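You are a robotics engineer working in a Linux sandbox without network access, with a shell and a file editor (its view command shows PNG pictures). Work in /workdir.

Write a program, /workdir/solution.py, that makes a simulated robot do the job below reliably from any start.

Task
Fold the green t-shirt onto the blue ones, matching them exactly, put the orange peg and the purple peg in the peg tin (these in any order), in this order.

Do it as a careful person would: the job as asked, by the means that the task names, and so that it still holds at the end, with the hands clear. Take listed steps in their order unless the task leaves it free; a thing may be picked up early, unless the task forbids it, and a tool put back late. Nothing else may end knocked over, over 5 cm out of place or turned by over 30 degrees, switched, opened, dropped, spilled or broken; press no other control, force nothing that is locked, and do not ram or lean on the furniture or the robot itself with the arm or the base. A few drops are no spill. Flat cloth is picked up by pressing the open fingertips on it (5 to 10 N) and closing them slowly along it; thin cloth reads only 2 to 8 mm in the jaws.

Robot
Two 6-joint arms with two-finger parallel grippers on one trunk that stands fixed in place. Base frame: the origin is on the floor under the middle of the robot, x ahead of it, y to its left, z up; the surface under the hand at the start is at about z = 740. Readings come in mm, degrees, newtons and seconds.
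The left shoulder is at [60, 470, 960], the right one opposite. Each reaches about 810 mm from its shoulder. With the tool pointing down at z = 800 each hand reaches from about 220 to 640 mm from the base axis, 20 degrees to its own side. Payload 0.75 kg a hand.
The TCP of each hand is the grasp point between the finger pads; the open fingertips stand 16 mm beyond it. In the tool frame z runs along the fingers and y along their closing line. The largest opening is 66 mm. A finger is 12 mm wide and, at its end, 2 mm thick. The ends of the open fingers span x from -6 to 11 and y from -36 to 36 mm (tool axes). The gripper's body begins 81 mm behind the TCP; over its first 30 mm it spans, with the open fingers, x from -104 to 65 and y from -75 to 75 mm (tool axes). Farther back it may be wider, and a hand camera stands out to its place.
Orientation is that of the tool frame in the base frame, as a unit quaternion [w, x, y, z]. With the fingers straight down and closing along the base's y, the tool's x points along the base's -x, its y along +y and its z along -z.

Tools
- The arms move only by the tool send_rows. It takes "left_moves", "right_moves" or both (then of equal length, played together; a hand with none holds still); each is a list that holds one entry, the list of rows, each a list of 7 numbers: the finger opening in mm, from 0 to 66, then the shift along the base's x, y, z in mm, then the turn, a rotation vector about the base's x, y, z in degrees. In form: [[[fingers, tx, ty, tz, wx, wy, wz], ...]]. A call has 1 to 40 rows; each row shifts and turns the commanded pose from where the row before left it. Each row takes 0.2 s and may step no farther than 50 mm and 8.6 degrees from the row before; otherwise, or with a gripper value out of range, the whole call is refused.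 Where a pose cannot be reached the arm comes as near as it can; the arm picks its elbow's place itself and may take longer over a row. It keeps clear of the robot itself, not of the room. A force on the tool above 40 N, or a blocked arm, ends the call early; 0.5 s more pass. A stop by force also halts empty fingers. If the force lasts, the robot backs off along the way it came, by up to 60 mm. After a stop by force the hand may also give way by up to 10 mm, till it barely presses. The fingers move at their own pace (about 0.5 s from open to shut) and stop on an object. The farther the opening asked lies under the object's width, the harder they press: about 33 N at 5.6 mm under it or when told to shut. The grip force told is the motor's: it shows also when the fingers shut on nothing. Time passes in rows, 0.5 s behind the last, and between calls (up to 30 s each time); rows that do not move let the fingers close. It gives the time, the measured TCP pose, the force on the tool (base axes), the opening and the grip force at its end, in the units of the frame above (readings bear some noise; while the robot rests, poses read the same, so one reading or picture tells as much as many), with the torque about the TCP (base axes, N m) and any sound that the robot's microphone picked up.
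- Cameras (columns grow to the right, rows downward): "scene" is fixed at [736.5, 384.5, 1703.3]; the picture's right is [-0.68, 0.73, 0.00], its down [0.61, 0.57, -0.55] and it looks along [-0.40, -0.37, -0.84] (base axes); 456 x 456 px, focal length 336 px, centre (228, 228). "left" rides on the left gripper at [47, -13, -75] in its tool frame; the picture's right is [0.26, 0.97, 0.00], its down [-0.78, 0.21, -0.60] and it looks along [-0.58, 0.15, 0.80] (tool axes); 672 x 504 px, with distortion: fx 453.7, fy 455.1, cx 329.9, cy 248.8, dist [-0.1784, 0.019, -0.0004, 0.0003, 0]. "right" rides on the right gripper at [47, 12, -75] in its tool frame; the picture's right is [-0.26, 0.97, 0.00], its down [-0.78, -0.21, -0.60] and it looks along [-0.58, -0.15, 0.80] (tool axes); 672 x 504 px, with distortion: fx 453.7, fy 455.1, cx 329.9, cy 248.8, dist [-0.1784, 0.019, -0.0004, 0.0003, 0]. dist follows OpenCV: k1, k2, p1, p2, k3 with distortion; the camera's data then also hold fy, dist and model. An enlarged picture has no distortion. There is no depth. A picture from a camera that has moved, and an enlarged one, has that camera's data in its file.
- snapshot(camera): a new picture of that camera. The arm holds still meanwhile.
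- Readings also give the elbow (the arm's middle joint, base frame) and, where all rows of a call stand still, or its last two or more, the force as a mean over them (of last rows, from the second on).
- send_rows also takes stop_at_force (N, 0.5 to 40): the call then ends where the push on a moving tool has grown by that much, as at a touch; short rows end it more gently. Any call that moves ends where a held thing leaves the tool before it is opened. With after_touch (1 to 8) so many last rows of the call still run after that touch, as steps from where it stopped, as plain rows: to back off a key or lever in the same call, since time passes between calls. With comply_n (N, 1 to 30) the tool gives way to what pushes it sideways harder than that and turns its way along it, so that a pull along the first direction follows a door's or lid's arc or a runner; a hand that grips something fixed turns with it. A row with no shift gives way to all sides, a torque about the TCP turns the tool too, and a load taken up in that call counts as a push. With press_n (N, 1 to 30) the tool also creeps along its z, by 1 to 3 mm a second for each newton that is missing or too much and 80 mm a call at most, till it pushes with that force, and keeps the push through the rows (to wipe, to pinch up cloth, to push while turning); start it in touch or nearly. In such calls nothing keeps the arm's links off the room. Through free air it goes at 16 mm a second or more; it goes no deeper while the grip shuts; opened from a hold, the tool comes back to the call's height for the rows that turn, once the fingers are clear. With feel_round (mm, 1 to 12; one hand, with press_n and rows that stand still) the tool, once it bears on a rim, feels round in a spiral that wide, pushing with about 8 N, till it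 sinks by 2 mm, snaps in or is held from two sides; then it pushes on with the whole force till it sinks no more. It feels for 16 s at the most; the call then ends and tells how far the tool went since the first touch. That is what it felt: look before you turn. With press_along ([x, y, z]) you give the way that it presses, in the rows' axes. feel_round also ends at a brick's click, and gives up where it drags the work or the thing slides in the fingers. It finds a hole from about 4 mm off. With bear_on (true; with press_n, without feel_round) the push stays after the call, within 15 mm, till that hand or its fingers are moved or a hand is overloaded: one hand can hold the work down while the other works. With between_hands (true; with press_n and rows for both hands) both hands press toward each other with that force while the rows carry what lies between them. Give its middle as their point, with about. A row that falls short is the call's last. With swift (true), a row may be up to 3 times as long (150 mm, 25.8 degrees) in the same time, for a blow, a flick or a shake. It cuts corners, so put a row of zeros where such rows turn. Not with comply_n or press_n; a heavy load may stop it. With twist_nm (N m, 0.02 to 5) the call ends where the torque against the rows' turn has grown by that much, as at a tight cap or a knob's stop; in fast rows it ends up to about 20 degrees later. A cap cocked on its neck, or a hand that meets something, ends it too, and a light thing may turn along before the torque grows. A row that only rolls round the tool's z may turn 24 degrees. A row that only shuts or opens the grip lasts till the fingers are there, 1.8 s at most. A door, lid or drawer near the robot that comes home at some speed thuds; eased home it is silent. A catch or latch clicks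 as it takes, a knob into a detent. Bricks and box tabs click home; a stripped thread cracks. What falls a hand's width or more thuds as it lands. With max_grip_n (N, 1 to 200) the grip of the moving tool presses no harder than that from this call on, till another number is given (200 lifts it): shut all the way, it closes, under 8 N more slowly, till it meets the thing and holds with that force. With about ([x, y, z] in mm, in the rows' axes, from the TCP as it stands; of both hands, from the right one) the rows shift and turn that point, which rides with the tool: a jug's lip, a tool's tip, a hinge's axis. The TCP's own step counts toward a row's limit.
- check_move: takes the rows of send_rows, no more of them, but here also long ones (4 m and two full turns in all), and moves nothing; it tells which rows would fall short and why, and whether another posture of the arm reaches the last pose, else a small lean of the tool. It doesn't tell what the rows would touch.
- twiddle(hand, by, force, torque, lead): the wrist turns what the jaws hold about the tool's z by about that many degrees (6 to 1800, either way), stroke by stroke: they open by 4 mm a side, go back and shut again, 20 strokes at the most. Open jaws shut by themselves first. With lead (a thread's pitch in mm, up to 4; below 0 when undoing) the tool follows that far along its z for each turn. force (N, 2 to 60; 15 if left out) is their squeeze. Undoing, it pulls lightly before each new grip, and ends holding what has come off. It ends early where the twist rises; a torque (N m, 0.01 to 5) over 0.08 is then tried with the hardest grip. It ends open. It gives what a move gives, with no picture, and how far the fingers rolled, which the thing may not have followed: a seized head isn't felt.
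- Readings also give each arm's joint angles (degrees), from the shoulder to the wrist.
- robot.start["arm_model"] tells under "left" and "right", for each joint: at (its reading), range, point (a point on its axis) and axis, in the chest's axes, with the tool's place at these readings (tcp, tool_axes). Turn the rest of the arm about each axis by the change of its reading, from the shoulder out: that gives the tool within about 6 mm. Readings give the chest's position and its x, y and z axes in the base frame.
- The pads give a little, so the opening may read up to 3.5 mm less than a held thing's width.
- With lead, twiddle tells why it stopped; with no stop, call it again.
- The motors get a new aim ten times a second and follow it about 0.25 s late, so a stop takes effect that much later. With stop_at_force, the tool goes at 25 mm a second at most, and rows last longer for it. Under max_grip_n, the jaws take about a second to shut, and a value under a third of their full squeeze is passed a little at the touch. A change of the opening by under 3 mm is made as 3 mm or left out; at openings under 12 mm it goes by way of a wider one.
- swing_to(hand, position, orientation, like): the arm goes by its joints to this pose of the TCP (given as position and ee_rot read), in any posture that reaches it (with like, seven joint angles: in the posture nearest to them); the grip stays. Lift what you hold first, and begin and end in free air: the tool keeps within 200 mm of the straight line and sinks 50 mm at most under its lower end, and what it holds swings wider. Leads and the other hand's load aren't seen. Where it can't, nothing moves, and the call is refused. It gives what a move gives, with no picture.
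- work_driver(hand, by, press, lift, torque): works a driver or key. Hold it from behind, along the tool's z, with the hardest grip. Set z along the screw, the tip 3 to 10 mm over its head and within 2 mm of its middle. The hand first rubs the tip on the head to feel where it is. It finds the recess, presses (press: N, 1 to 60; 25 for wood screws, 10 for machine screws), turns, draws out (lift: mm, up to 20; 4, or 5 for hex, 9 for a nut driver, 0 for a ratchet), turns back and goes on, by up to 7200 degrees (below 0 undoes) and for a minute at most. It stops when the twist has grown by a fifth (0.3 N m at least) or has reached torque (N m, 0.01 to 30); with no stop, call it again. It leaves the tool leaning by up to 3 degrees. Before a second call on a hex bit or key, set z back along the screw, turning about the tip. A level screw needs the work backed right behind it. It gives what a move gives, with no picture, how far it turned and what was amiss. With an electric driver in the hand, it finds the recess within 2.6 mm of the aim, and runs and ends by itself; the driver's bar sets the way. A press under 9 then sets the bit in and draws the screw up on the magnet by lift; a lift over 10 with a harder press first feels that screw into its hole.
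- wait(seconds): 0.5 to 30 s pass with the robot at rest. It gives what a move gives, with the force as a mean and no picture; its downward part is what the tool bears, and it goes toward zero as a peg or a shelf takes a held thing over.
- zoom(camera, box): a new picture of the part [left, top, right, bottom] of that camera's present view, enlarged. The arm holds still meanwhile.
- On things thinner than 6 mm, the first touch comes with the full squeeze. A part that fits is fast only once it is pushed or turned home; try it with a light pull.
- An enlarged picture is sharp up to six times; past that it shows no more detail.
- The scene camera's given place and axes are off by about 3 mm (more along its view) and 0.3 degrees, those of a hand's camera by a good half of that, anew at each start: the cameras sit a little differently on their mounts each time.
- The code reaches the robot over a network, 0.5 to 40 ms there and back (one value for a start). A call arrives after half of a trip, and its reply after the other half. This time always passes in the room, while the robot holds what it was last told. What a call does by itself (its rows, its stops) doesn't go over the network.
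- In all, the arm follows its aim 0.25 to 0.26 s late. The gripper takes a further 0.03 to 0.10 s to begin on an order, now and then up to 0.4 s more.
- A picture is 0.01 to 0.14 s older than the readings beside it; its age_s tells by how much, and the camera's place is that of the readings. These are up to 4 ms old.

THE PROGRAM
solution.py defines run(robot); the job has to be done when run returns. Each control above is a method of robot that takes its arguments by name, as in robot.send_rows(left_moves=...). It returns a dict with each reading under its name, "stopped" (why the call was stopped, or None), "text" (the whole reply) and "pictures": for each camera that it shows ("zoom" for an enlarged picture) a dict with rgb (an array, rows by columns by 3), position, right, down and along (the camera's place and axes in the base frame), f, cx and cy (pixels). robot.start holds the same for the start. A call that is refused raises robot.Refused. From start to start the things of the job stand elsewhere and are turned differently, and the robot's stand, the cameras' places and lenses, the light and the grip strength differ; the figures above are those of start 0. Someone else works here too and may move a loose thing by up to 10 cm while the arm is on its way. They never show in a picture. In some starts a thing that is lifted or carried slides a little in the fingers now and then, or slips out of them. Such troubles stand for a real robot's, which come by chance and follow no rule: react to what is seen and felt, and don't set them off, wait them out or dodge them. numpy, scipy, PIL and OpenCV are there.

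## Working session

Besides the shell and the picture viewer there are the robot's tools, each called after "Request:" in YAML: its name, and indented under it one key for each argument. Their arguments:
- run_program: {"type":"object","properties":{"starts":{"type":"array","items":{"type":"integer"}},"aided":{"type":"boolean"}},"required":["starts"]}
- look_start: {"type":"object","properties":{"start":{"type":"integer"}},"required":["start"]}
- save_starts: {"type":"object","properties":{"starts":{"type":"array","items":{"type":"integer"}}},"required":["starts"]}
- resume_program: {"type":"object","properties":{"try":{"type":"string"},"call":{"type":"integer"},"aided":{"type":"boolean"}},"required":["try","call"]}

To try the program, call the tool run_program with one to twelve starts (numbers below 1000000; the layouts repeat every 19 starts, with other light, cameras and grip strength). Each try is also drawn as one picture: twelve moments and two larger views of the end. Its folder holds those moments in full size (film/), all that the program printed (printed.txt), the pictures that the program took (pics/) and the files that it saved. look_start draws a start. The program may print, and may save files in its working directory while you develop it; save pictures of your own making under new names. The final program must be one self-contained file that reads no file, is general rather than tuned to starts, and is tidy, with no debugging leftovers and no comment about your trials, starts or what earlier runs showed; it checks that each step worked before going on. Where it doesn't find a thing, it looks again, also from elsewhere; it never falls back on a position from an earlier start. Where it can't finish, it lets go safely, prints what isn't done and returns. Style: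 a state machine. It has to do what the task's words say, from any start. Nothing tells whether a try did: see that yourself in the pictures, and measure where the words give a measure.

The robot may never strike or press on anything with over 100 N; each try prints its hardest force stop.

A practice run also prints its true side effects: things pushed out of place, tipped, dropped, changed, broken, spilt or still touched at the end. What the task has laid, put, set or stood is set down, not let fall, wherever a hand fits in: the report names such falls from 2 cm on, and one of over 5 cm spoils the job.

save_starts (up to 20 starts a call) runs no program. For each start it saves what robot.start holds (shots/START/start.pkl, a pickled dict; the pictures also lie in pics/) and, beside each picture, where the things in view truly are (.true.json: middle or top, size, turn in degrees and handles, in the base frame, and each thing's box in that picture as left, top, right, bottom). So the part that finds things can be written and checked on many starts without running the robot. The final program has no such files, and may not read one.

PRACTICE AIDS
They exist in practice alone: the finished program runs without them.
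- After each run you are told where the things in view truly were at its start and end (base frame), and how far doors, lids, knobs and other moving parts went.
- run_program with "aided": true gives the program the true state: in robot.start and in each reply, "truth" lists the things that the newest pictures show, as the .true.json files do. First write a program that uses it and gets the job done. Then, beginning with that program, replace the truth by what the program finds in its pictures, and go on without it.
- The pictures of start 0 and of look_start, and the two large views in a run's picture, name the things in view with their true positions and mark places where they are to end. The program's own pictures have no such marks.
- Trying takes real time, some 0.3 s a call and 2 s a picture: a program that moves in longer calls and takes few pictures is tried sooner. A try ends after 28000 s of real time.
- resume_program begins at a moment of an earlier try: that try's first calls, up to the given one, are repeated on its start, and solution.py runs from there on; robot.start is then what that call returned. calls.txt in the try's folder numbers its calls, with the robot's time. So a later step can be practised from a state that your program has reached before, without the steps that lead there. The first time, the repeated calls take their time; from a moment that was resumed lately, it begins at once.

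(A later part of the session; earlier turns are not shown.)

```bash
cd /workdir; cat dev/p4_job.py
```

```text
# ---------------------------------------------------------------- the job

PEGS = ("orange", "purple")
SHIRT_REGION = (150, 760, -480, 320)
STRIP_REGION = (160, 720, -480, 200)
PILE_REGION = (150, 600, -760, -220)
TIN_REGION = (360, 800, -700, -180)
PEG_REGIONS = ((150, 720, -160, 580), (150, 760, -720, -100))
# Looks at the open shirt: at which (u, v), with what roll and lean of the hand, leaning which way.
CALIBRATION_LOOKS = ((260, 170, -90, 35, -60), (360, 180, -45, 20, 30), (40, 150, 0, 50, -90),
                     (360, 180, 45, 20, 0), (360, 180, 45, 50, -60))

FOLDING_PLACES = ((208, -2), (204, 10), (202, 22))  # of the shirt: both hands reach every fold
SLEEVE_GRIPS = ((336, 228), (328, 223), (320, 218))  # (u, v) near a sleeve's end
SLEEVE_OPENING = 42.0
SIDE_CREASE = 95.0   # v of the side folds
HEM_CREASE = 212.0   # u about which the hem half turns
HEM_LANDING = -8.0   # v at which its middle is laid
STACK_BITE = 42.0    # how far in from its edge the folded shirt is taken
STACK_GRIP = 2.0     # and at which u
STACK_DRAW = 19.0    # how far it is drawn past its place, for the cloth that the turn takes up
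STACK_SKEW = -2.0    # and turned, for the collar that trails
PILE_HEIGHT = 42.0
# The turn onto the pile: share of the way across, share of the arc's height, lean of the hand.
STACK_ARC = ((0.04, 0.4, -35), (0.16, 0.75, -30), (0.32, 0.95, -15), (0.5, 1, 0),
             (0.66, 0.95, 15), (0.82, 0.72, 32))
CLOTH, BOTH_HALVES, PEG_WIDTH = 0.6, 6.3, 9.0  # the least that the jaws read on each

RELAY = spot(340, 0)          # both hands reach a peg that lies here
TIN_APPROACH = spot(520, -150)  # from here on the way to the tin is clear of the pile
PEG_CARRY = 38.0


class State(Enum):
    CALIBRATE = auto()
    INSPECT = auto()
    CLEAR_PEGS = auto()
    CENTRE_SHIRT = auto()
    FOLD_RIGHT = auto()
    FOLD_LEFT = auto()
    FOLD_HEM = auto()
    BRING_ALONGSIDE = auto()
    STACK = auto()
    CHECK_STACK = auto()
    FETCH_PEG = auto()
    STOW_PEG = auto()
    CHECK_TIN = auto()
    WITHDRAW = auto()
    DONE = auto()


AFTER_STAGE = ((OPEN, State.CLEAR_PEGS), (ONE_SIDE, State.FOLD_LEFT), (STRIP, State.FOLD_HEM),
               (PACKET, State.BRING_ALONGSIDE))
# Where the job is taken up after a move was stopped; from other states, at INSPECT.
AFTER_STOP = {State.CALIBRATE: State.CALIBRATE, State.STACK: State.CHECK_STACK,
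              State.CHECK_STACK: State.CHECK_STACK, State.FETCH_PEG: State.FETCH_PEG,
              State.STOW_PEG: State.CHECK_TIN, State.CHECK_TIN: State.CHECK_TIN,
              State.WITHDRAW: State.WITHDRAW}
MOST_VISITS = {State.INSPECT: 30, State.CLEAR_PEGS: 20, State.CENTRE_SHIRT: 14,
               State.BRING_ALONGSIDE: 12, State.FETCH_PEG: 30, State.STOW_PEG: 14,
               State.CHECK_TIN: 16}  # of other states, 5


class Job:
    """The state machine. Each state's method does one step and names the next state."""

    def __init__(self, robot):
        self.rig = Rig(robot)
        self.attempt = 0
        self.expected = [(OPEN, SHIRT_REGION)]  # stages the shirt may be at, the likeliest first
        self.shirt = self.pile = self.tin = self.doubted_tin = self.peg = None
        self.stacked = False
        self.pegs_left = list(PEGS)

    def run(self, state=State.CALIBRATE):
        visits = Counter()
        while state is not State.DONE:
            visits[state] += 1
            self.attempt = visits[state]
            if self.attempt > MOST_VISITS.get(state, 5):
                raise Trouble(f"the step {state.name} does not succeed")
            try:
                state = getattr(self, state.name.lower())()
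            except Stopped:
                self.let_go()
                state = AFTER_STOP.get(state, State.INSPECT)

    def undone(self):
        shirt = [] if self.stacked else ["folding the green t-shirt neatly onto the blue ones"]
        return shirt + [f"putting the {colour} peg in the tin" for colour in self.pegs_left]

    def let_go(self):
        """Set down what the hands hold, open them and draw them clear."""
        for hand, arm in self.rig.arm.items():
            if arm.holds(CLOTH):
                with suppress(Stopped):
                    self.rig.move(hand, Step(rows=25), press=3)
            if arm.tip[2] < TABLE + 150:
                back = arm.tip + arm.turn.apply([0, 0, -35])
                with suppress(Stopped):
                    self.rig.move(hand, Step(arm.tip, opening=np.clip(arm.width, 24, 66)), Step())
                with suppress(Stopped):
                    self.rig.move(hand, Step(back, stride=15), Step(back + 80 * UP))

    def withdraw(self):
        self.rig.park(TIN_REGION)
        return State.DONE

    # ---- finding things

    def views(self, region, height):
        """Views of a region: from the scene camera, then from a hand that looks down on it."""
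        self.rig.park(region)
        yield self.rig.scene_view(region, height)
        x, y = np.mean(region[:2]), np.mean(region[2:])
        hand = "left" if y > 0 else "right"
        quarter = (region[3] - region[2]) / 4
        for across in (0, quarter, -quarter):
            tip = spot(np.clip(x - 110, 310, 450), SIDE[hand] * max(SIDE[hand] * (y + across), 20), 250)
            self.rig.travel(hand, tip, fingers_down(0, 18, 180), opening=66)
            yield self.rig.hand_view(hand, region, height)

    def find(self, name, see, regions, height):
        for region in regions:
            for view in self.views(region, height):
                found = see(view)
                if found is not None:
                    return found
        raise Trouble(f"the {name} is not to be seen")

    def find_shirt(self, stage, region):
        return self.find("shirt", lambda view: see_shirt(view, stage), [region], np.mean(stage.heights))

    def find_peg(self, colour):
        return self.find(colour + " peg", lambda view: see_peg(view, colour), PEG_REGIONS, 8)

    def find_tin(self):
        """The tin, its u pointing to the robot's right."""
        tin = self.find("tin", see_tin, [TIN_REGION], 30)
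        return Frame(tin.x, tin.y, wrap(tin.yaw + 70, 180) - 70)

    def calibrate(self):
        """Learn how the arms' readings and the scene camera are off, from looks at the open shirt."""
        def from_scene():
            self.rig.park(SHIRT_REGION)
            view = self.rig.scene_view(SHIRT_REGION, 3)
            return None, None, view.eye, rays_to_rim(view, 90)

        frame = self.find_shirt(OPEN, SHIRT_REGION).frame
        sightings = [from_scene()]
        for u, v, roll, lean, toward in CALIBRATION_LOOKS:
            routes = {}
            for hand, side in SIDE.items():
                point = frame.at(u, side * v)
                heading = self.rig.arm[hand].heading(point)
                turn = fingers_down(heading + side * roll, lean, heading + side * toward)
                tip = point + turn.apply(FINGERTIPS - CAMERA - 270 * CLEAR_SIGHT)
                routes[hand] = self.rig.route(hand, tip, turn, opening=66)
            self.rig.play(routes, settle=True)
            for hand, arm in self.rig.arm.items():
                view = self.rig.hand_view(hand, SHIRT_REGION, 3)
                sightings.append((hand, arm.joints, view.eye, rays_to_rim(view, 60)))
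        sightings.append(from_scene())
        agreed = self.rig.calibrate([s for s in sightings if len(s[-1]) > 20], frame)
        return State.INSPECT if agreed or self.attempt >= 3 else State.CALIBRATE

    def inspect(self):
        """See how far the folding has got, and go on from there."""
        seen = []
        for stage, region in self.expected:
            seen.append(self.find_shirt(stage, region))
            if seen[-1].share > 0.92:
                break
        self.shirt = max(seen, key=lambda shirt: shirt.share)
        if self.shirt.share < 0.55 or np.any(self.shirt.widths > 140):
            raise Trouble("the shirt does not lie as it should")
        return next(state for stage, state in AFTER_STAGE if stage is self.shirt.stage)

    # ---- making room

    def room_by_tin(self, frame, grip=SLEEVE_GRIPS[0]):
        """How far the outer finger keeps from the tin's rim when it takes the right sleeve."""
        finger = [(grip[0] + u, -grip[1] - SLEEVE_OPENING - v) for u in (-18, 0, 18) for v in (0, 25)]
        return from_polygon(frame.to_base(finger), self.tin.to_base(TIN.outline))[0].min()

    def pull_needed(self):
        """The shift that brings the open shirt within reach of both hands and clear of the tin."""
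        frame = self.shirt.frame
        for x, y in FOLDING_PLACES:
            pull = np.array([x - frame.x, y - frame.at(SLEEVE_GRIPS[0][0], 0)[1], 0])
            if self.room_by_tin(frame.shifted(pull)) > 15:
                break
        roomy = self.room_by_tin(frame, SLEEVE_GRIPS[-1]) > 10 or np.linalg.norm(pull) < 8
        return np.zeros(3) if roomy and abs(pull[0]) < 13 and -16 < pull[1] < 16 else pull

    def room_for(self, peg):
        """How far a peg lies from where the shirt is pulled and its left sleeve taken."""
        pull = self.pull_needed()
        points = peg.to_base([(u, 0) for u in (-44, -22, 0, 22, 44)])
        gaps = [from_polygon(points, self.shirt.outline() + t * pull[:2])[0].min()
                for t in np.linspace(0, 1, 6)]
        u, v = SLEEVE_GRIPS[0]
        finger = self.shirt.frame.at(u, v + SLEEVE_OPENING + 4) + pull
        return min(*gaps, np.linalg.norm(points - finger[:2], axis=1).min() - 12)

    def clear_pegs(self):
        """Set aside a peg that lies in the way of the folding."""
        pegs = {colour: self.find_peg(colour) for colour in PEGS}
        self.tin = self.find_tin()
        for colour, peg in pegs.items():
            if self.room_for(peg) < 24:
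                other = next(p for c, p in pegs.items() if c != colour)
                places = [Frame(x, y, peg.yaw) for x in range(300, 580, 30) for y in range(240, 540, 30)]
                places = [p for p in places if self.room_for(p) > 60 and not p.near(other, 125, 180)]
                place = min(places, key=lambda p: np.hypot(p.x - peg.x, p.y - peg.y))
                if self.pick_peg("left", colour, peg, [self.shirt.outline(), other.to_base(PEG.outline)]):
                    self.set_peg("left", place.at(0, 0))
                return State.INSPECT
        return State.CENTRE_SHIRT

    def centre_shirt(self):
        """Slide the shirt by its leading part, under the fingertips of one hand."""
        pull = self.pull_needed()
        length = np.linalg.norm(pull)
        if length == 0 or (self.attempt > 4 and length < 30):
            return State.FOLD_RIGHT
        start = self.shirt.frame.at(SHIRT_MIDDLE, 0) + 130 * pull / length
        hand = "left" if start[1] > -70 else "right"
        arm = self.rig.arm[hand]
        self.rig.travel(hand, start + 45 * UP, fingers_down(arm.heading(start)), opening=50)
        self.touch_down(hand, start)
        self.rig.move(hand, Step(arm.aim + pull * (1 + 6 / length), stride=14), press=5)
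        self.rig.move(hand, Step(np.r_[arm.tip[:2], TABLE + 60], stride=20))
        return State.INSPECT

    # ---- handling cloth

    def touch_down(self, hand, tip, force=6):
        self.rig.move(hand, Step(tip + 20 * UP, stride=20), Step(tip + 7 * UP, rows=2))
        self.rig.move(hand, Step(rows=5), press=force)

    def pinch(self, hand, grip, inward, turn, opening, bite=None, thickness=0.0, least=CLOTH):
        """Pin the cloth at grip with one finger and sweep its edge up with the other.

        A close look first corrects the place: by the outline, or by the edge that lies bite outside.
        Returns where the grip was made, or None if the edge wasn't there or the jaws read too thin.
        """
        arm, across = self.rig.arm[hand], turn.apply([0, 1, 0])
        back = across * np.sign(across @ way(inward)) * (-1, -1, 1)
        hover = grip + back * opening / 2 + thickness / 2 * UP
        self.rig.travel(hand, hover + 65 * UP, turn, opening)
        self.rig.move(hand, Step(hover + 40 * UP, rows=2), settle=True)
        view = self.rig.hand_view(hand, around(hover, 65 + 1.25 * thickness), 5 + thickness / 3)
        shift = (see_shift(view, self.shirt.outline()) if bite is None
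                 else see_edge(view, grip - bite * way(inward), inward))
        if shift is not None:
            grip = grip + shift
        elif self.attempt == 1:
            return None
        self.touch_down(hand, grip + back * opening / 2)
        closing = arm.aim + max(arm.push - 12, 0) * arm.give() * UP - back * (opening - 13) / 2
        with suppress(Stopped):
            self.rig.move(hand, Step(closing, opening=13, rows=3),
                          Step(closing - 6.5 * back * (1, 1, 0), opening=0), Step(rows=2),
                          press=None if back[2] > 0.25 else 6)
        if arm.holds(least, 14):
            return grip
        outside = arm.tip - (bite or 0) * way(inward)
        self.rig.move(hand, Step(arm.tip + 2 * UP), Step(opening=25), Step(),
                      Step(outside + 20 * UP, stride=15), Step(outside + 90 * UP))
        return None

    def fold_side(self, hand, u, v):
        """Carry a sleeve over the body in a low arc; that side of the shirt rolls in after it."""
        frame, side, arm = self.shirt.frame, SIDE[hand], self.rig.arm[hand]
        inward, ahead = way(frame.yaw - side * 90), way(frame.yaw)
        grip = self.pinch(hand, frame.at(u, side * v), bearing(inward), fingers_down(frame.yaw),
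                          SLEEVE_OPENING)
        if grip is None:
            return
        radius = v - SIDE_CREASE - 5
        arc = []
        for angle in np.radians(np.arange(22.5, 181, 22.5)):
            done = (1 - np.cos(angle)) / 2
            arc.append(Step(grip + (5 + 2 * radius * done) * inward + 20 * done ** 2 * ahead
                            + (4 + 28 * done + radius / 2 * np.sin(angle)) * UP, stride=25))
        self.rig.move(hand, *arc)
        beyond = arm.aim + 22 * inward - 8 * ahead
        self.rig.move(hand, Step(opening=35), Step(), Step(beyond, stride=15),
                      Step(beyond + 70 * UP - 30 * way(arm.heading(beyond))))

    def fold_right(self):
        self.expected = [(ONE_SIDE, STRIP_REGION), (OPEN, SHIRT_REGION)]
        roomy = [grip for grip in SLEEVE_GRIPS if self.room_by_tin(self.shirt.frame, grip) > 10]
        self.fold_side("right", *(roomy[0] if roomy else SLEEVE_GRIPS[-1]))
        return State.INSPECT

    def fold_left(self):
        self.expected = [(STRIP, STRIP_REGION), (ONE_SIDE, SHIRT_REGION)]
        self.fold_side("left", *SLEEVE_GRIPS[0])
        return State.INSPECT

    def fold_hem(self):
        """Take both edges near the hem and turn that half over like a page, rolling the wrists."""
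        frame = self.shirt.frame
        self.expected = [(PACKET, around(frame.at(SHIRT_LENGTH - FOLDED_LENGTH / 2, 0), 180)),
                         (STRIP, STRIP_REGION)]
        nearest = min(frame.at(0, v)[0] for v in (-70, 70))
        u = max(40, BODY_FRONT + 60 - nearest)
        first_pitch = np.clip((BODY_FRONT + 90 - nearest - u) / 2, 0, 15)
        bite = 26 if self.attempt == 1 else 33

        def turn(hand, lean, done):
            pitch = first_pitch - (first_pitch + 12) * done
            return tilt(pitch, frame.yaw + 180) * fingers_down(
                frame.yaw + SIDE[hand] * (190 * done - 12), lean, frame.yaw - SIDE[hand] * 90)

        grips = {}
        for hand in ("right", "left"):
            inward = frame.yaw - SIDE[hand] * 90
            edge = frame.at(u, SIDE[hand] * self.shirt.half_width(u))
            grip = self.pinch(hand, edge + bite * way(inward), inward, turn(hand, 5, 0), bite + 21, bite)
            if grip is None:
                self.release_edges(grips)
                return State.INSPECT
            grips[hand] = grip - 5 * way(inward)
            self.rig.move(hand, Step(grips[hand] + 16 * UP + 6 * way(frame.yaw), turn(hand, 48, 0), rows=9))
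        radius = HEM_CREASE - u
        astray = frame.to_own(sum(grips.values()) / 2)[1] - HEM_LANDING
        arcs = {hand: [] for hand in grips}
        for angle in range(15, 181, 15):
            done, rise = angle / 180, np.sin(np.radians(angle))
            shift = ((6 * (1 - done) + radius * (1 - np.cos(np.radians(angle)))) * way(frame.yaw)
                     - astray * done * way(frame.yaw + 90) + (16 + 19 * done + 0.65 * radius * rise) * UP)
            for hand, grip in grips.items():
                arcs[hand].append(Step(grip + shift, turn(hand, 48 + 32 * rise, done)))
        try:
            self.rig.play(arcs)
        except Stopped:
            reached = np.argmin([np.linalg.norm(step.tip - self.rig.arm["right"].tip) for step in arcs["right"]])
            self.rig.play({hand: arc[reached::-1] for hand, arc in arcs.items()})
        self.release_edges(grips)
        return State.INSPECT

    def release_edges(self, hands):
        paths = {}
        for hand in hands:
            place, out = self.rig.arm[hand].aim, way(self.shirt.frame.yaw + SIDE[hand] * 85)
            paths[hand] = [Step(opening=24), Step(), Step(place + 45 * out + 18 * UP, stride=15),
                           Step(place + 80 * out + 90 * UP)]
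        if paths:
            self.rig.play(paths)

    def bring_alongside(self):
        """Slide the folded shirt under the fingertips to the pile's side."""
        self.pile = self.find("pile", see_pile, [PILE_REGION], 25)
        frame, arm = self.shirt.frame, self.rig.arm["right"]
        start, goal = frame.at(0, 0), self.pile.at(0, FOLDED_WIDTH + 15)
        goal[0] = max(goal[0], BODY_FRONT + FOLDED_LENGTH / 2 + 12)
        angle, length = self.pile.yaw - frame.yaw, np.linalg.norm(goal - start)
        self.expected = [(PACKET, around((start + goal) / 2, 180 + length / 2))]
        if length < 18 + 2 * self.attempt and abs(angle) < 5 + self.attempt:
            return State.STACK
        yaw = arm.heading(start) - angle / 2
        self.rig.travel("right", start + 70 * UP, fingers_down(yaw), opening=66)
        self.touch_down("right", start + 12 * UP, force=8)
        level, steps = (arm.aim[2] - TABLE) * UP, []
        end = goal + level + 12 * (goal - start) / length
        if start[0] > end[0] + 60:
            steps = [Step(spot(end[0] + 30, max(start[1] - 80, end[1])) + level, stride=15)]
        self.rig.move("right", *steps, Step(end, fingers_down(yaw + angle), stride=15), press=8)
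        self.rig.move("right", Step(np.r_[arm.tip[:2], TABLE + 80], stride=20))
        self.expected = [(PACKET, around(goal, 180))]
        return State.INSPECT

    def stack(self):
        """Take the folded shirt by its far side and turn it over onto the pile like a page."""
        frame, pile, arm = self.shirt.frame, self.pile, self.rig.arm["right"]
        half, bite = self.shirt.widths[0], STACK_BITE + 4 * min(self.attempt - 1, 2)
        grip = self.pinch("right", frame.at(STACK_GRIP, half - bite), frame.yaw - 90,
                          fingers_down(frame.yaw, 35, frame.yaw - 90), 66, bite, thickness=40,
                          least=BOTH_HALVES if self.attempt < 3 else CLOTH)
        if grip is None:
            return State.INSPECT
        off_trunk = np.clip(BODY_FRONT + FOLDED_LENGTH / 2 + 27 - pile.x, 0, 7)
        start = np.r_[pile.to_own(grip), 8]
        end = np.array([STACK_GRIP + off_trunk, -frame.to_own(grip)[1] - STACK_DRAW, PILE_HEIGHT + 26])
        path = []
        for done, rise, lean in STACK_ARC:
            top = 0.8 * (2 * half - bite) + 40 * (done - 0.5)
            place = start + (end - start) * (min(done / 0.66, 1), done, done * (1 - rise))
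            path.append((place + rise * top * UP, STACK_SKEW * done, lean))
        path += [(end + (0, 18, 16), STACK_SKEW, 45), (end, STACK_SKEW, 50)]
        self.rig.move("right", *[Step(pile.at(*place), fingers_down(pile.yaw + skew, lean, pile.yaw + skew + 90),
                                      stride=16) for place, skew, lean in path])
        back = arm.aim_turn.apply([0, 0, -1])
        self.rig.move("right", Step(opening=24), Step(), Step(arm.aim + 55 * back - 15 * UP, stride=15),
                      Step(arm.aim + 80 * back + 60 * UP))
        return State.CHECK_STACK

    def check_stack(self):
        view = self.rig.overhead_view("right", around(self.pile.at(0, 0), 190), 55)
        overhang = see_overhang(view, self.pile)
        if overhang is None:
            return State.INSPECT
        if np.abs(overhang).max() > 40:
            raise Trouble(f"the green shirt lies {np.abs(overhang).max():.0f} mm off an edge of the pile")
        self.stacked = True
        return State.FETCH_PEG

    # ---- handling pegs

    def peg_grip(self, hand, peg, obstacles):
        """Where along a peg, and with what turn, the hand takes it with most room."""
        def room(along):
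            fingers = peg.to_base([(along, v) for v in (-24, 24)])
            gaps = [from_polygon(fingers, outline)[0].min() for outline in obstacles]
            return min(*gaps, peg.at(along, 0)[0] - BODY_FRONT - 35, 20) - abs(along) / 10

        tip = peg.at(max((0, -10, 10, -20, 20), key=room), 0, 3)
        heading = self.rig.arm[hand].heading(tip)
        yaw = heading + wrap(peg.yaw - heading, 180)
        turns = [fingers_down(yaw, lean, 180) for lean in (0, 8, 16, 24)]
        return tip, next((turn for turn in turns if clears_body(tip, turn)), turns[-1])

    def pick_peg(self, hand, colour, peg, obstacles=()):
        """Take a peg up off the table. False if it is no longer there or was missed."""
        arm = self.rig.arm[hand]
        for _ in range(4):
            tip, turn = self.peg_grip(hand, peg, obstacles)
            self.rig.travel(hand, tip + 75 * UP, turn, opening=46)
            self.rig.move(hand, Step(tip + 50 * UP, rows=2), settle=True)
            expected, peg = peg, see_peg(self.rig.hand_view(hand, around(tip, 150), 8), colour)
            if peg is None:
                return False
            if peg.near(expected, 20, 15):
                break
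        tip, turn = self.peg_grip(hand, peg, obstacles)
        self.rig.move(hand, Step(tip + 30 * UP, turn, rows=2))
        self.touch_down(hand, tip, force=3)
        tip[2] = arm.tip[2] + 4
        slant = abs(arm.turn.apply([0, 1, 0])[2])
        self.rig.move(hand, Step(tip, rows=2), Step(tip - 12 * slant * UP, opening=22, rows=2),
                      Step(opening=0), Step())
        if arm.holds(PEG_WIDTH):
            clear = np.r_[max(tip[0], BODY_FRONT + 90), tip[1:]]
            self.rig.move(hand, Step(tip + 12 * UP, rows=2), Step(clear + 12 * UP, stride=20),
                          Step(clear + PEG_CARRY * UP, rows=2))
        if arm.holds(PEG_WIDTH):
            return True
        self.rig.move(hand, Step(opening=46), Step(arm.aim + 70 * UP))
        return False

    def set_peg(self, hand, place):
        """Carry the peg low to a place on the table and set it down there."""
        self.rig.move(hand, Step(place + PEG_CARRY * UP, stride=30), settle=True)
        if self.rig.arm[hand].holds(PEG_WIDTH):
            self.touch_down(hand, place + 5 * UP, force=3)
        self.release_peg(hand)

    def release_peg(self, hand):
        arm = self.rig.arm[hand]
        level = np.r_[arm.aim[:2], arm.tip[2]]
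        self.rig.move(hand, Step(level), Step(opening=22), Step(level + 25 * UP, rows=2),
                      Step(level + 85 * UP, stride=30))

    def fetch_peg(self):
        """Bring the next peg to where the right hand reaches it."""
        pegs = {colour: self.find_peg(colour) for colour in self.pegs_left}
        reach = {colour: np.linalg.norm((peg.at(0, 0) - self.rig.arm["right"].shoulder)[:2])
                 for colour, peg in pegs.items()}
        self.pegs_left.sort(key=reach.get)
        colour, *others = self.pegs_left
        self.peg = colour, pegs[colour], [pegs[other].to_base(PEG.outline) for other in others]
        if reach[colour] < 590 or pegs[colour].y < 0:
            return State.STOW_PEG
        if self.pick_peg("left", *self.peg):
            self.set_peg("left", RELAY)
        return State.FETCH_PEG

    def stow_peg(self):
        """Set the next peg down in the tin, lengthwise, each peg on its own side."""
        colour, peg, obstacles = self.peg
        arm, across = self.rig.arm["right"], 10 if len(self.pegs_left) > 1 else -10
        self.tin = tin = self.find_tin()
        if not self.pick_peg("right", colour, peg, obstacles + [tin.to_base(TIN.outline)]):
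            return State.FETCH_PEG
        if arm.aim[1] > TIN_APPROACH[1]:
            self.rig.travel("right", TIN_APPROACH + PEG_CARRY * UP, fingers_down(tin.yaw), height=PEG_CARRY)
        self.rig.travel("right", tin.at(-52, across, 72), fingers_down(tin.yaw), height=72)
        seen = see_tin_again(self.rig.hand_view("right", around(tin.at(0, 0), 130), TIN.high), tin)
        if seen is None and not (self.doubted_tin and self.doubted_tin.near(tin, 8, 5)):
            self.doubted_tin = tin
            return self.take_peg_back()
        self.tin = tin = seen or tin
        self.rig.move("right", Step(tin.at(0, across, 76), fingers_down(tin.yaw), stride=20),
                      Step(tin.at(0, across, 60), rows=3), settle=True)
        self.rig.move("right", Step(rows=20), press=3)
        if arm.tip[2] > TABLE + 32:
            return self.take_peg_back()
        self.release_peg("right")
        return State.CHECK_TIN

    def take_peg_back(self):
        """Lay the peg down on the free table, to look again with empty hands."""
        self.rig.move("right", Step(np.r_[self.rig.arm["right"].aim[:2], TABLE + 76], stride=20),
                      Step(TIN_APPROACH + 76 * UP), Step(TIN_APPROACH + PEG_CARRY * UP))
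        self.set_peg("right", TIN_APPROACH)
        return State.FETCH_PEG

    def check_tin(self):
        """Look into the tin, and count what is not seen in it as still to be put there."""
        for _ in range(2):
            self.rig.travel("right", self.tin.at(-55, 0, 150), fingers_down(self.tin.yaw), opening=66)
            view = self.rig.hand_view("right", around(self.tin.at(0, 0), 130), TIN.high)
            tin = see_tin_again(view, self.tin)
            if tin is not None:
                break
            self.tin = self.find_tin()
        self.pegs_left = [c for c in self.pegs_left if not see_in_tin(view, tin or self.tin, c)]
        return State.FETCH_PEG if self.pegs_left else State.WITHDRAW


def run(robot):
    job = Job(robot)
    try:
        job.run()
    except (Trouble, robot.Refused) as trouble:
        with suppress(Trouble, robot.Refused):
            job.let_go()
        print(f"Stopped because {trouble}. Not done: {', '.join(job.undone()) or 'parking the hands'}.")
```

```bash
cd /workdir; cat dev/hook.py dev/e.py dev/mk.sh dev/seq.py; ls runs | tail -15; cat runs/031_start311/log.txt | tail -30; cat runs/031_start318/log.txt | tail -20
```

```text
# ======== dev hooks
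import os, re, pickle, glob, time, traceback, json
from PIL import Image
np.set_printoptions(precision=0, suppress=True, linewidth=200)
START=int(re.search(r'start(\d+)',os.getcwd()).group(1)); VAR=START//19
LOG=open('log.txt','w'); CLOCK=[0.]; TRUTH={}; NV=[0]; JOB=[None]
def log(*a): LOG.write(f'{CLOCK[0]:6.1f} '+' '.join(map(str,a))+'\n'); LOG.flush()
print=log
class Spy:
    def __init__(s,robot): s.r=robot; s.start=robot.start; s.Refused=robot.Refused; s.n=0; s.take(s.start)
    def take(s,r):
        CLOCK[0]=r.get('clock',CLOCK[0]); s.last=r; seen={}
        for o in r.get('truth') or []:
            if o['name'] not in seen or o.get('centre',[0,0,0])[2]>seen[o['name']].get('centre',[0,0,0])[2]: seen[o['name']]=o
        TRUTH.update(seen); return r
    def __getattr__(s,k):
        f=getattr(s.r,k)
        def g(**kw): s.n+=1; return s.take(f(**kw))
        return g
def wrapf(obj,name,after):
    f=getattr(obj,name) if not isinstance(obj,dict) else obj[name]
    def g(*a,**k):
        r=f(*a,**k); after(r,*a,**k); return r
    if isinstance(obj,dict): obj[name]=g
    else: setattr(obj,name,g)
import sys
def caller():
    f=sys._getframe(2); out=[]
    while f and len(out)<2:
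        if f.f_code.co_name not in ('g','move','play','_play','<lambda>','views','find','<dictcomp>','follow'): out.append(f.f_code.co_name)
        f=f.f_back
    return '<'.join(out)
_play0=Rig.play
def _play(s,paths,**k):
    why=''
    try: _play0(s,paths,**k)
    except Stopped as e: why='STOP '+str(e)[:150]; raise
    finally:
        for h in paths:
            a=s.arm[h]; log(f"  {caller()} {h[0]} tip={a.tip} e={a.tip-a.aim} Fz={a.push:.0f} w={a.width}{' press' if k.get('press') else ''}",why)
Rig.play=_play
def save(v,name,polys=(),pts=None):
    im=v.rgb.copy()
    for Q in polys: cv2.polylines(im,[np.int32((Q-v.corner)[:,::-1])],True,(255,255,255),1)
    if pts is not None and len(pts): q=np.int32(pts-v.corner); im[q[:,0],q[:,1]]=(255,0,255)
    NV[0]+=1; Image.fromarray(im[::-1,::-1]).save(f'top_{NV[0]:02d}_{name}.png')
def fr(f): return 'None' if f is None else f'({f.x:.0f},{f.y:.0f},{f.yaw:.1f})'
def tshirt():
    o=TRUTH.get('green t-shirt')
    return '' if not o else f"| true hem {o['own_corners'][0]} {o['own_corners'][1]} neck {o['neck']} top {o['top_z']}".replace('.0','')
def tblue():
    o=TRUTH.get('folded blue t-shirt')
    return '' if not o else f"blue {o['centre'][:2]} {o['yaw']}".replace('.0','')
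def _solid(r,v,c,solid,yaws=None):
    o=TRUTH.get({'blue':'folded blue t-shirt','red':'peg tin'}.get(c,c+' peg'),{})
    log('SEE',c,'hand' if v.eye[2]<1300 else 'scene',fr(r),'| true',o.get('centre'),o.get('yaw'))
    if r is None or v.eye[2]<1300 or c=='blue': save(v,c,[v.silhouette(solid,r)] if r else [])
def _shirt(r,v,stage):
    name=stage.shape.__name__[:-6]
    if r is None: log('SEE',name,None); save(v,name); return
    log('SEE',name,fr(r.frame),r.widths,f'share {r.share:.2f}',tshirt()); save(v,name,[r.outline()])
def _over(r,v,p):
    log('SEE end overhang(near,right,far,left)',r,'' if r is None else 'size %s'%(r[:2]+r[2:]+(229,189)),tshirt(),tblue(),TRUTH.get('green t-shirt',{}).get('corners',''))
    save(v,'end',[p.to_base(np.array([(114.5,94.5),(114.5,-94.5),(-114.5,-94.5),(-114.5,94.5)]))])
def _again(r,v,t):
    o=TRUTH.get('peg tin',{}); log('SEE tin again',fr(r),'prior',fr(t),'| true',o.get('centre'),o.get('yaw')); save(v,'tin',[v.silhouette(TIN,r or t)],v.rim(v.all_patches('red',120)))
def _shift(r,v,outline): log('SEE shift',r); save(v,'shift',[outline+(r[:2] if r is not None else 0)],shirt_rim(v))
def _edge(r,v,edge,inward): log('SEE edge',r); save(v,'shift',[Frame(*(edge+(0 if r is None else r))[:2],inward).to_base([(0,-40),(0,40)])],shirt_rim(v))
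G=globals(); wrapf(G,'see_edge',_edge); wrapf(G,'see_solid',_solid); wrapf(G,'see_shirt',_shirt); wrapf(G,'see_shift',_shift); wrapf(G,'see_overhang',_over); wrapf(G,'see_tin_again',_again)
wrapf(G,'see_in_tin',lambda r,v,t,c:log('IN TIN',c,r,TRUTH.get(c+' peg',{}).get('centre')))
wrapf(Rig,'calibrate',lambda r,s,si,f:log('CAL',r,[len(x[-1]) for x in si],*[np.array2string(a,precision=1) for a in (s.arm['left'].offsets,s.arm['right'].offsets,s.scene_error[0],s.scene_error[1].as_rotvec(degrees=True)*10)]))
STAGES=[OPEN,ONE_SIDE,STRIP,PACKET]
def enc(v):
    if isinstance(v,Frame): return dict(F=(v.x,v.y,v.yaw))
    if isinstance(v,Stage): return dict(G=[x is v for x in STAGES].index(True))
    if isinstance(v,Shirt): return dict(S=enc([v.stage,v.frame,v.widths,v.share]))
    return type(v)(enc(x) for x in v) if isinstance(v,(list,tuple)) else v
def dec(v):
    if isinstance(v,dict): return Frame(*v['F']) if 'F' in v else STAGES[v['G']] if 'G' in v else Shirt(*dec(v['S']))
    return type(v)(dec(x) for x in v) if isinstance(v,(list,tuple)) else v
def mark(job,state):
    d=dict(clock=CLOCK[0],state=state.name,scene=job.rig.scene,serr=job.rig.scene_error,arms={h:dict(a.__dict__) for h,a in job.rig.arm.items()},
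           job={k:enc(v) for k,v in job.__dict__.items() if k!='rig'})
    try:
        if state.name not in('INSPECT','CLEAR_PEGS','CENTRE_SHIRT','CALIBRATE'): pickle.dump(d,open(f'mark_{job.rig.robot.n}.pkl','wb'))
    except Exception as e: log('no mark',e)
    log('STATE',state.name,'call',job.rig.robot.n)
for _s in State:
    if hasattr(Job,_s.name.lower()):
        def _mk(st,f):
            def g(s):
                if st.name in STOP_AT: raise Trouble('dev stop')
                mark(s,st); r=f(s); return JUMP.get(st.name,r)
            return g
        setattr(Job,_s.name.lower(),_mk(_s,getattr(Job,_s.name.lower())))
STOP_AT=[]; JUMP={}; P={}; FIRST=[State.CALIBRATE]
def run(robot):
    spy=Spy(robot)
    try:
        setup(); G.update(P); log(P)
        if spy.start['clock']>0.5:
            d=min((pickle.load(open(f,'rb')) for f in glob.glob(f'/workdir/runs/{RESUME[0]}_start{START}/mark_*.pkl')),key=lambda d:abs(d['clock']-spy.start['clock']))
            job=Job.__new__(Job); job.rig=Rig.__new__(Rig); job.rig.robot=spy; job.rig.scene=d['scene']; job.rig.scene_error=d['serr']; job.rig.arm={}
            for h,a in d['arms'].items(): job.rig.arm[h]=Arm.__new__(Arm); job.rig.arm[h].__dict__.update(a)
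            for k,v in d['job'].items(): setattr(job,k,dec(v))
            FIRST[0]=State[d['state']]; log('resumed',d['clock'],d['state'])
        else: job=Job(spy)
        JOB[0]=job; job.run(FIRST[0]); log('FINISHED')
    except Trouble as t:
        log('TROUBLE',t,job.undone())
        if 'dev stop' not in str(t): job.let_go()
    except Exception: log(traceback.format_exc()[-900:])
RESUME=['*']
def setup():
    pass
cd /workdir; cat dev/p1_base.py dev/p2_see.py dev/p3_move.py dev/p4_job.py > dev/main.py; cat dev/main.py dev/hook.py dev/e.py > solution.py; python3 -m py_compile solution.py; date
"""python3 dev/seq.py RUN starts(comma or -) width name[:index] ...  -> pics/v.png"""
import sys,glob,os,re; sys.path.insert(0,'/workdir/dev')
from view import *
n=sys.argv[1]; runs=sorted(glob.glob(f'/workdir/runs/{n}_*'),key=lambda d:int(re.search(r'start(\d+)',d).group(1)))
if sys.argv[2]!='-': runs=[d for d in runs if re.search(r'start(\d+)',d).group(1) in sys.argv[2].split(',')]
w,_,cols=sys.argv[3].partition('x'); fs=[]
for d in runs:
    T=sorted(glob.glob(d+'/top_*.png'))
    for a in sys.argv[4:]:
        name,_,i=a.partition(':'); c=[t for t in T if t.endswith('_'+name+'.png')]
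        try: im=np.array(Image.open(c[int(i or 0)]).convert('RGB'))
        except IndexError: im=np.zeros((9,10,3),np.uint8)
        if name in('packet','strip','one_side'):
            g=(im[...,1].astype(int)>im[...,0]*1.15)&(im[...,1].astype(int)>im[...,2]*1.15); P=np.argwhere(g)
            if len(P):
                c=np.median(P,0).astype(int); h=170 if name=='packet' else 260; im=np.pad(im,((h,h),(h,h),(0,0)))[c[0]:c[0]+2*h,c[1]:c[1]+2*h]
        im=cv2.resize(im,(int(w),int(w)),interpolation=cv2.INTER_AREA)
        if a==sys.argv[4]: cv2.putText(im,re.search(r'start(\d+)',d).group(1),(3,16),0,.55,(0,0,0),2)
        fs.append(im)
sheet(fs,'/workdir/pics/v.png',w=int(w),n=int(cols or len(sys.argv)-4))
030_start238
030_start241
030_start243
031_start304
031_start305
031_start306
031_start307
031_start309
031_start310
031_start311
031_start312
031_start316
031_start317
031_start318
031_start319
  71.5   pinch<fold_hem r tip=[252. -77. 781.] e=[-2.  0. -2.] Fz=2 w=47.3 
  71.5 SEE edge [-0.  6.  0.]
  72.8   touch_down<pinch r tip=[257. -65. 753.] e=[3. 6. 3.] Fz=2 w=47.3 
  74.3   touch_down<pinch r tip=[257. -64. 744.] e=[3. 7. 6.] Fz=14 w=48.0 press 
  76.0   pinch<fold_hem r tip=[254. -40. 745.] e=[5. 8. 3.] Fz=8 w=7.4 press 
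  78.3   fold_hem<run r tip=[255. -42. 756.] e=[-0. 11. -0.] Fz=1 w=6.2 
  81.7   travel<pinch l tip=[248.  80. 800.] e=[-4.  7. -8.] Fz=2 w=47.0 
  82.6   pinch<fold_hem l tip=[248.  76. 778.] e=[-4.  2. -5.] Fz=2 w=47.0 
  82.6 SEE edge [ 0. -3.  0.]
  83.9   touch_down<pinch l tip=[255.  68. 751.] e=[ 2. -3.  1.] Fz=2 w=47.0 
  85.4   touch_down<pinch l tip=[255.  68. 742.] e=[ 3. -3.  6.] Fz=14 w=47.8 press 
  87.1   pinch<fold_hem l tip=[254.  42. 742.] e=[ 5. -5.  3.] Fz=8 w=5.5 press 
  89.4   fold_hem<run l tip=[255.  49. 753.] e=[ 1. -3. -3.] Fz=2 w=3.1 
  97.2   fold_hem<run r tip=[593. -58. 772.] e=[-0.  2. -3.] Fz=2 w=6.0 
  97.2   fold_hem<run l tip=[593.  44. 770.] e=[ 0. -2. -5.] Fz=3 w=3.1 
 100.5   release_edges<fold_hem r tip=[ 596. -138.  856.] e=[-5.  1. -9.] Fz=-1 w=24.0 
 100.5   release_edges<fold_hem l tip=[595. 127. 853.] e=[ -4.   2. -12.] Fz=-2 w=24.0 
 100.5 STATE INSPECT call 63
 108.5   park<find_shirt l tip=[491. 474. 938.] e=[ 1.  4. -2.] Fz=-0 w=24.0 
 108.5   park<find_shirt r tip=[ 462. -324.  938.] e=[-2. -1. -3.] Fz=0 w=24.0 
 108.5 SEE packet (541,-5,2.0) [100.] share 0.90 
 110.5   park<find_shirt l tip=[467. 619. 943.] e=[3. 2. 3.] Fz=-0 w=24.0 
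 110.5 SEE strip None
 113.3   travel<find_shirt r tip=[ 331. -139.  991.] e=[1. 1. 1.] Fz=-2 w=66.0 
 113.3 SEE strip None
 115.1   travel<find_shirt r tip=[330. -20. 993.] e=[0. 0. 3.] Fz=0 w=66.0 
 115.1 SEE strip None
 117.8   travel<find_shirt r tip=[ 330. -309.  993.] e=[0. 1. 3.] Fz=1 w=66.0 
 117.8 SEE strip None
 117.8 TROUBLE the shirt is not to be seen ['folding the green t-shirt neatly onto the blue ones', 'putting the orange peg in the tin', 'putting the purple peg in the tin']
 134.3   touch_down<pinch l tip=[268.  85. 744.] e=[ 6. -8.  5.] Fz=13 w=47.4 press 
 136.0   pinch<fold_hem l tip=[263.  62. 743.] e=[ 7. -9.  3.] Fz=8 w=6.7 press 
 138.4   fold_hem<run l tip=[263.  65. 755.] e=[  1. -10.  -1.] Fz=2 w=5.9 
 145.7   fold_hem<run r tip=[592. -63. 771.] e=[ 2.  0. -4.] Fz=3 w=4.1 
 145.7   fold_hem<run l tip=[599.  33. 794.] e=[ 0. -5. 19.] Fz=1 w=5.5 
 148.3   release_edges<fold_hem r tip=[ 590. -144.  856.] e=[ 1. -1. -9.] Fz=-2 w=24.1 
 148.3   release_edges<fold_hem l tip=[606. 118. 853.] e=[ -5.   1. -12.] Fz=-3 w=23.7 
 148.3 STATE INSPECT call 92
 155.6   park<find_shirt l tip=[294. 241. 940.] e=[ 0.  4. -0.] Fz=-1 w=23.7 
 155.6   park<find_shirt r tip=[ 466. -323.  939.] e=[ 2. -0. -1.] Fz=-1 w=24.1 
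 155.6 SEE packet (540,-9,-2.2) [104.] share 0.91 
 158.9   park<find_shirt l tip=[375. 588. 940.] e=[5. 5. 0.] Fz=-1 w=23.7 
 158.9 SEE strip None
 162.0   travel<find_shirt r tip=[ 334. -139.  990.] e=[4. 1. 0.] Fz=-1 w=65.9 
 162.0 SEE strip None
 163.9   travel<find_shirt r tip=[331. -17. 989.] e=[ 1.  3. -1.] Fz=-2 w=65.9 
 163.9 SEE strip None
 166.7   travel<find_shirt r tip=[ 328. -309.  995.] e=[-2.  1.  5.] Fz=0 w=65.9 
 166.7 SEE strip None
 166.7 TROUBLE the shirt is not to be seen ['folding the green t-shirt neatly onto the blue ones', 'putting the orange peg in the tin', 'putting the purple peg in the tin']
```

```bash
cd /workdir; grep -n -B12 -A14 "w=12.8" runs/031_start307/log.txt | cut -c1-170 | head -70; python3 dev/seq.py 031 311,318,304,305 400x4 packet:0
```

```text
190- 270.9 SEE tin again (597,-519,-73.5) prior (596,-521,-75.0) | true None None
191- 270.9 IN TIN orange True None
192- 270.9 IN TIN purple False None
193- 270.9 STATE FETCH_PEG call 161
194- 274.4   park<find_peg r tip=[ 495. -468.  946.] e=[5. 2. 6.] Fz=0 w=66.1 
195- 274.4 SEE purple scene (270,416,6.0) | true None None
196- 276.9   travel<pick_peg l tip=[279. 419. 830.] e=[ 8.  3. 12.] Fz=3 w=45.8 
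197- 277.8   pick_peg<fetch_peg l tip=[269. 416. 800.] e=[-2.  0.  7.] Fz=4 w=45.8 
198- 277.8 SEE purple hand (280,423,5.6) | true None None
199- 279.0   pick_peg<fetch_peg l tip=[286. 420. 775.] e=[ 6. -3.  2.] Fz=3 w=45.8 
200- 280.1   touch_down<pick_peg l tip=[285. 422. 751.] e=[ 5. -1.  1.] Fz=2 w=45.8 
201- 281.7   touch_down<pick_peg l tip=[285. 422. 748.] e=[ 4. -1.  0.] Fz=4 w=45.8 press 
202: 283.9   pick_peg<fetch_peg l tip=[286. 423. 754.] e=[ 5. -0.  2.] Fz=1 w=12.8 
203: 285.4   pick_peg<fetch_peg l tip=[289. 422. 793.] e=[ 9. -1.  3.] Fz=-4 w=12.8 
204: 289.0   set_peg<fetch_peg l tip=[332.  -2. 756.] e=[ -8.  -2. -22.] Fz=2 w=12.8 
205- 289.9   touch_down<set_peg l tip=[333.  -3. 756.] e=[0. 0. 0.] Fz=-0 w=0.0 STOP stopped in row 1 (left hand): the held thing left the tool; the commanded pose is now
206- 291.0   let_go<run l tip=[333.  -3. 756.] e=[ 0.  0. -0.] Fz=-0 w=24.1 
207- 292.8   let_go<run l tip=[335.  -7. 869.] e=[ 3. -3. -2.] Fz=-2 w=24.1 
208- 292.8 STATE FETCH_PEG call 175
209- 296.9   park<find_peg l tip=[296. 702. 948.] e=[ 2. -1.  8.] Fz=-2 w=24.1 
210- 296.9 SEE purple scene (334,-1,4.7) | true None None
211- 296.9 STATE STOW_PEG call 177
212- 298.9   park<find_tin r tip=[ 467. -616.  937.] e=[ 3.  1. -3.] Fz=-1 w=66.1 
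213- 298.9 SEE red scene (602,-523,-73.5) | true None None
214- 303.0   travel<pick_peg r tip=[337.  -4. 809.] e=[ 3. -3. -9.] Fz=1 w=46.1 
215- 303.9   pick_peg<stow_peg r tip=[334.  -1. 790.] e=[ 0. -0. -3.] Fz=1 w=46.1 
216- 303.9 SEE purple hand (330,3,4.5) | true None None
217- 305.0   pick_peg<stow_peg r tip=[329.   2. 771.] e=[-0. -2. -2.] Fz=1 w=46.1 
218- 306.1   touch_down<pick_peg r tip=[329.   1. 747.] e=[-1. -2. -3.] Fz=1 w=46.1 
```

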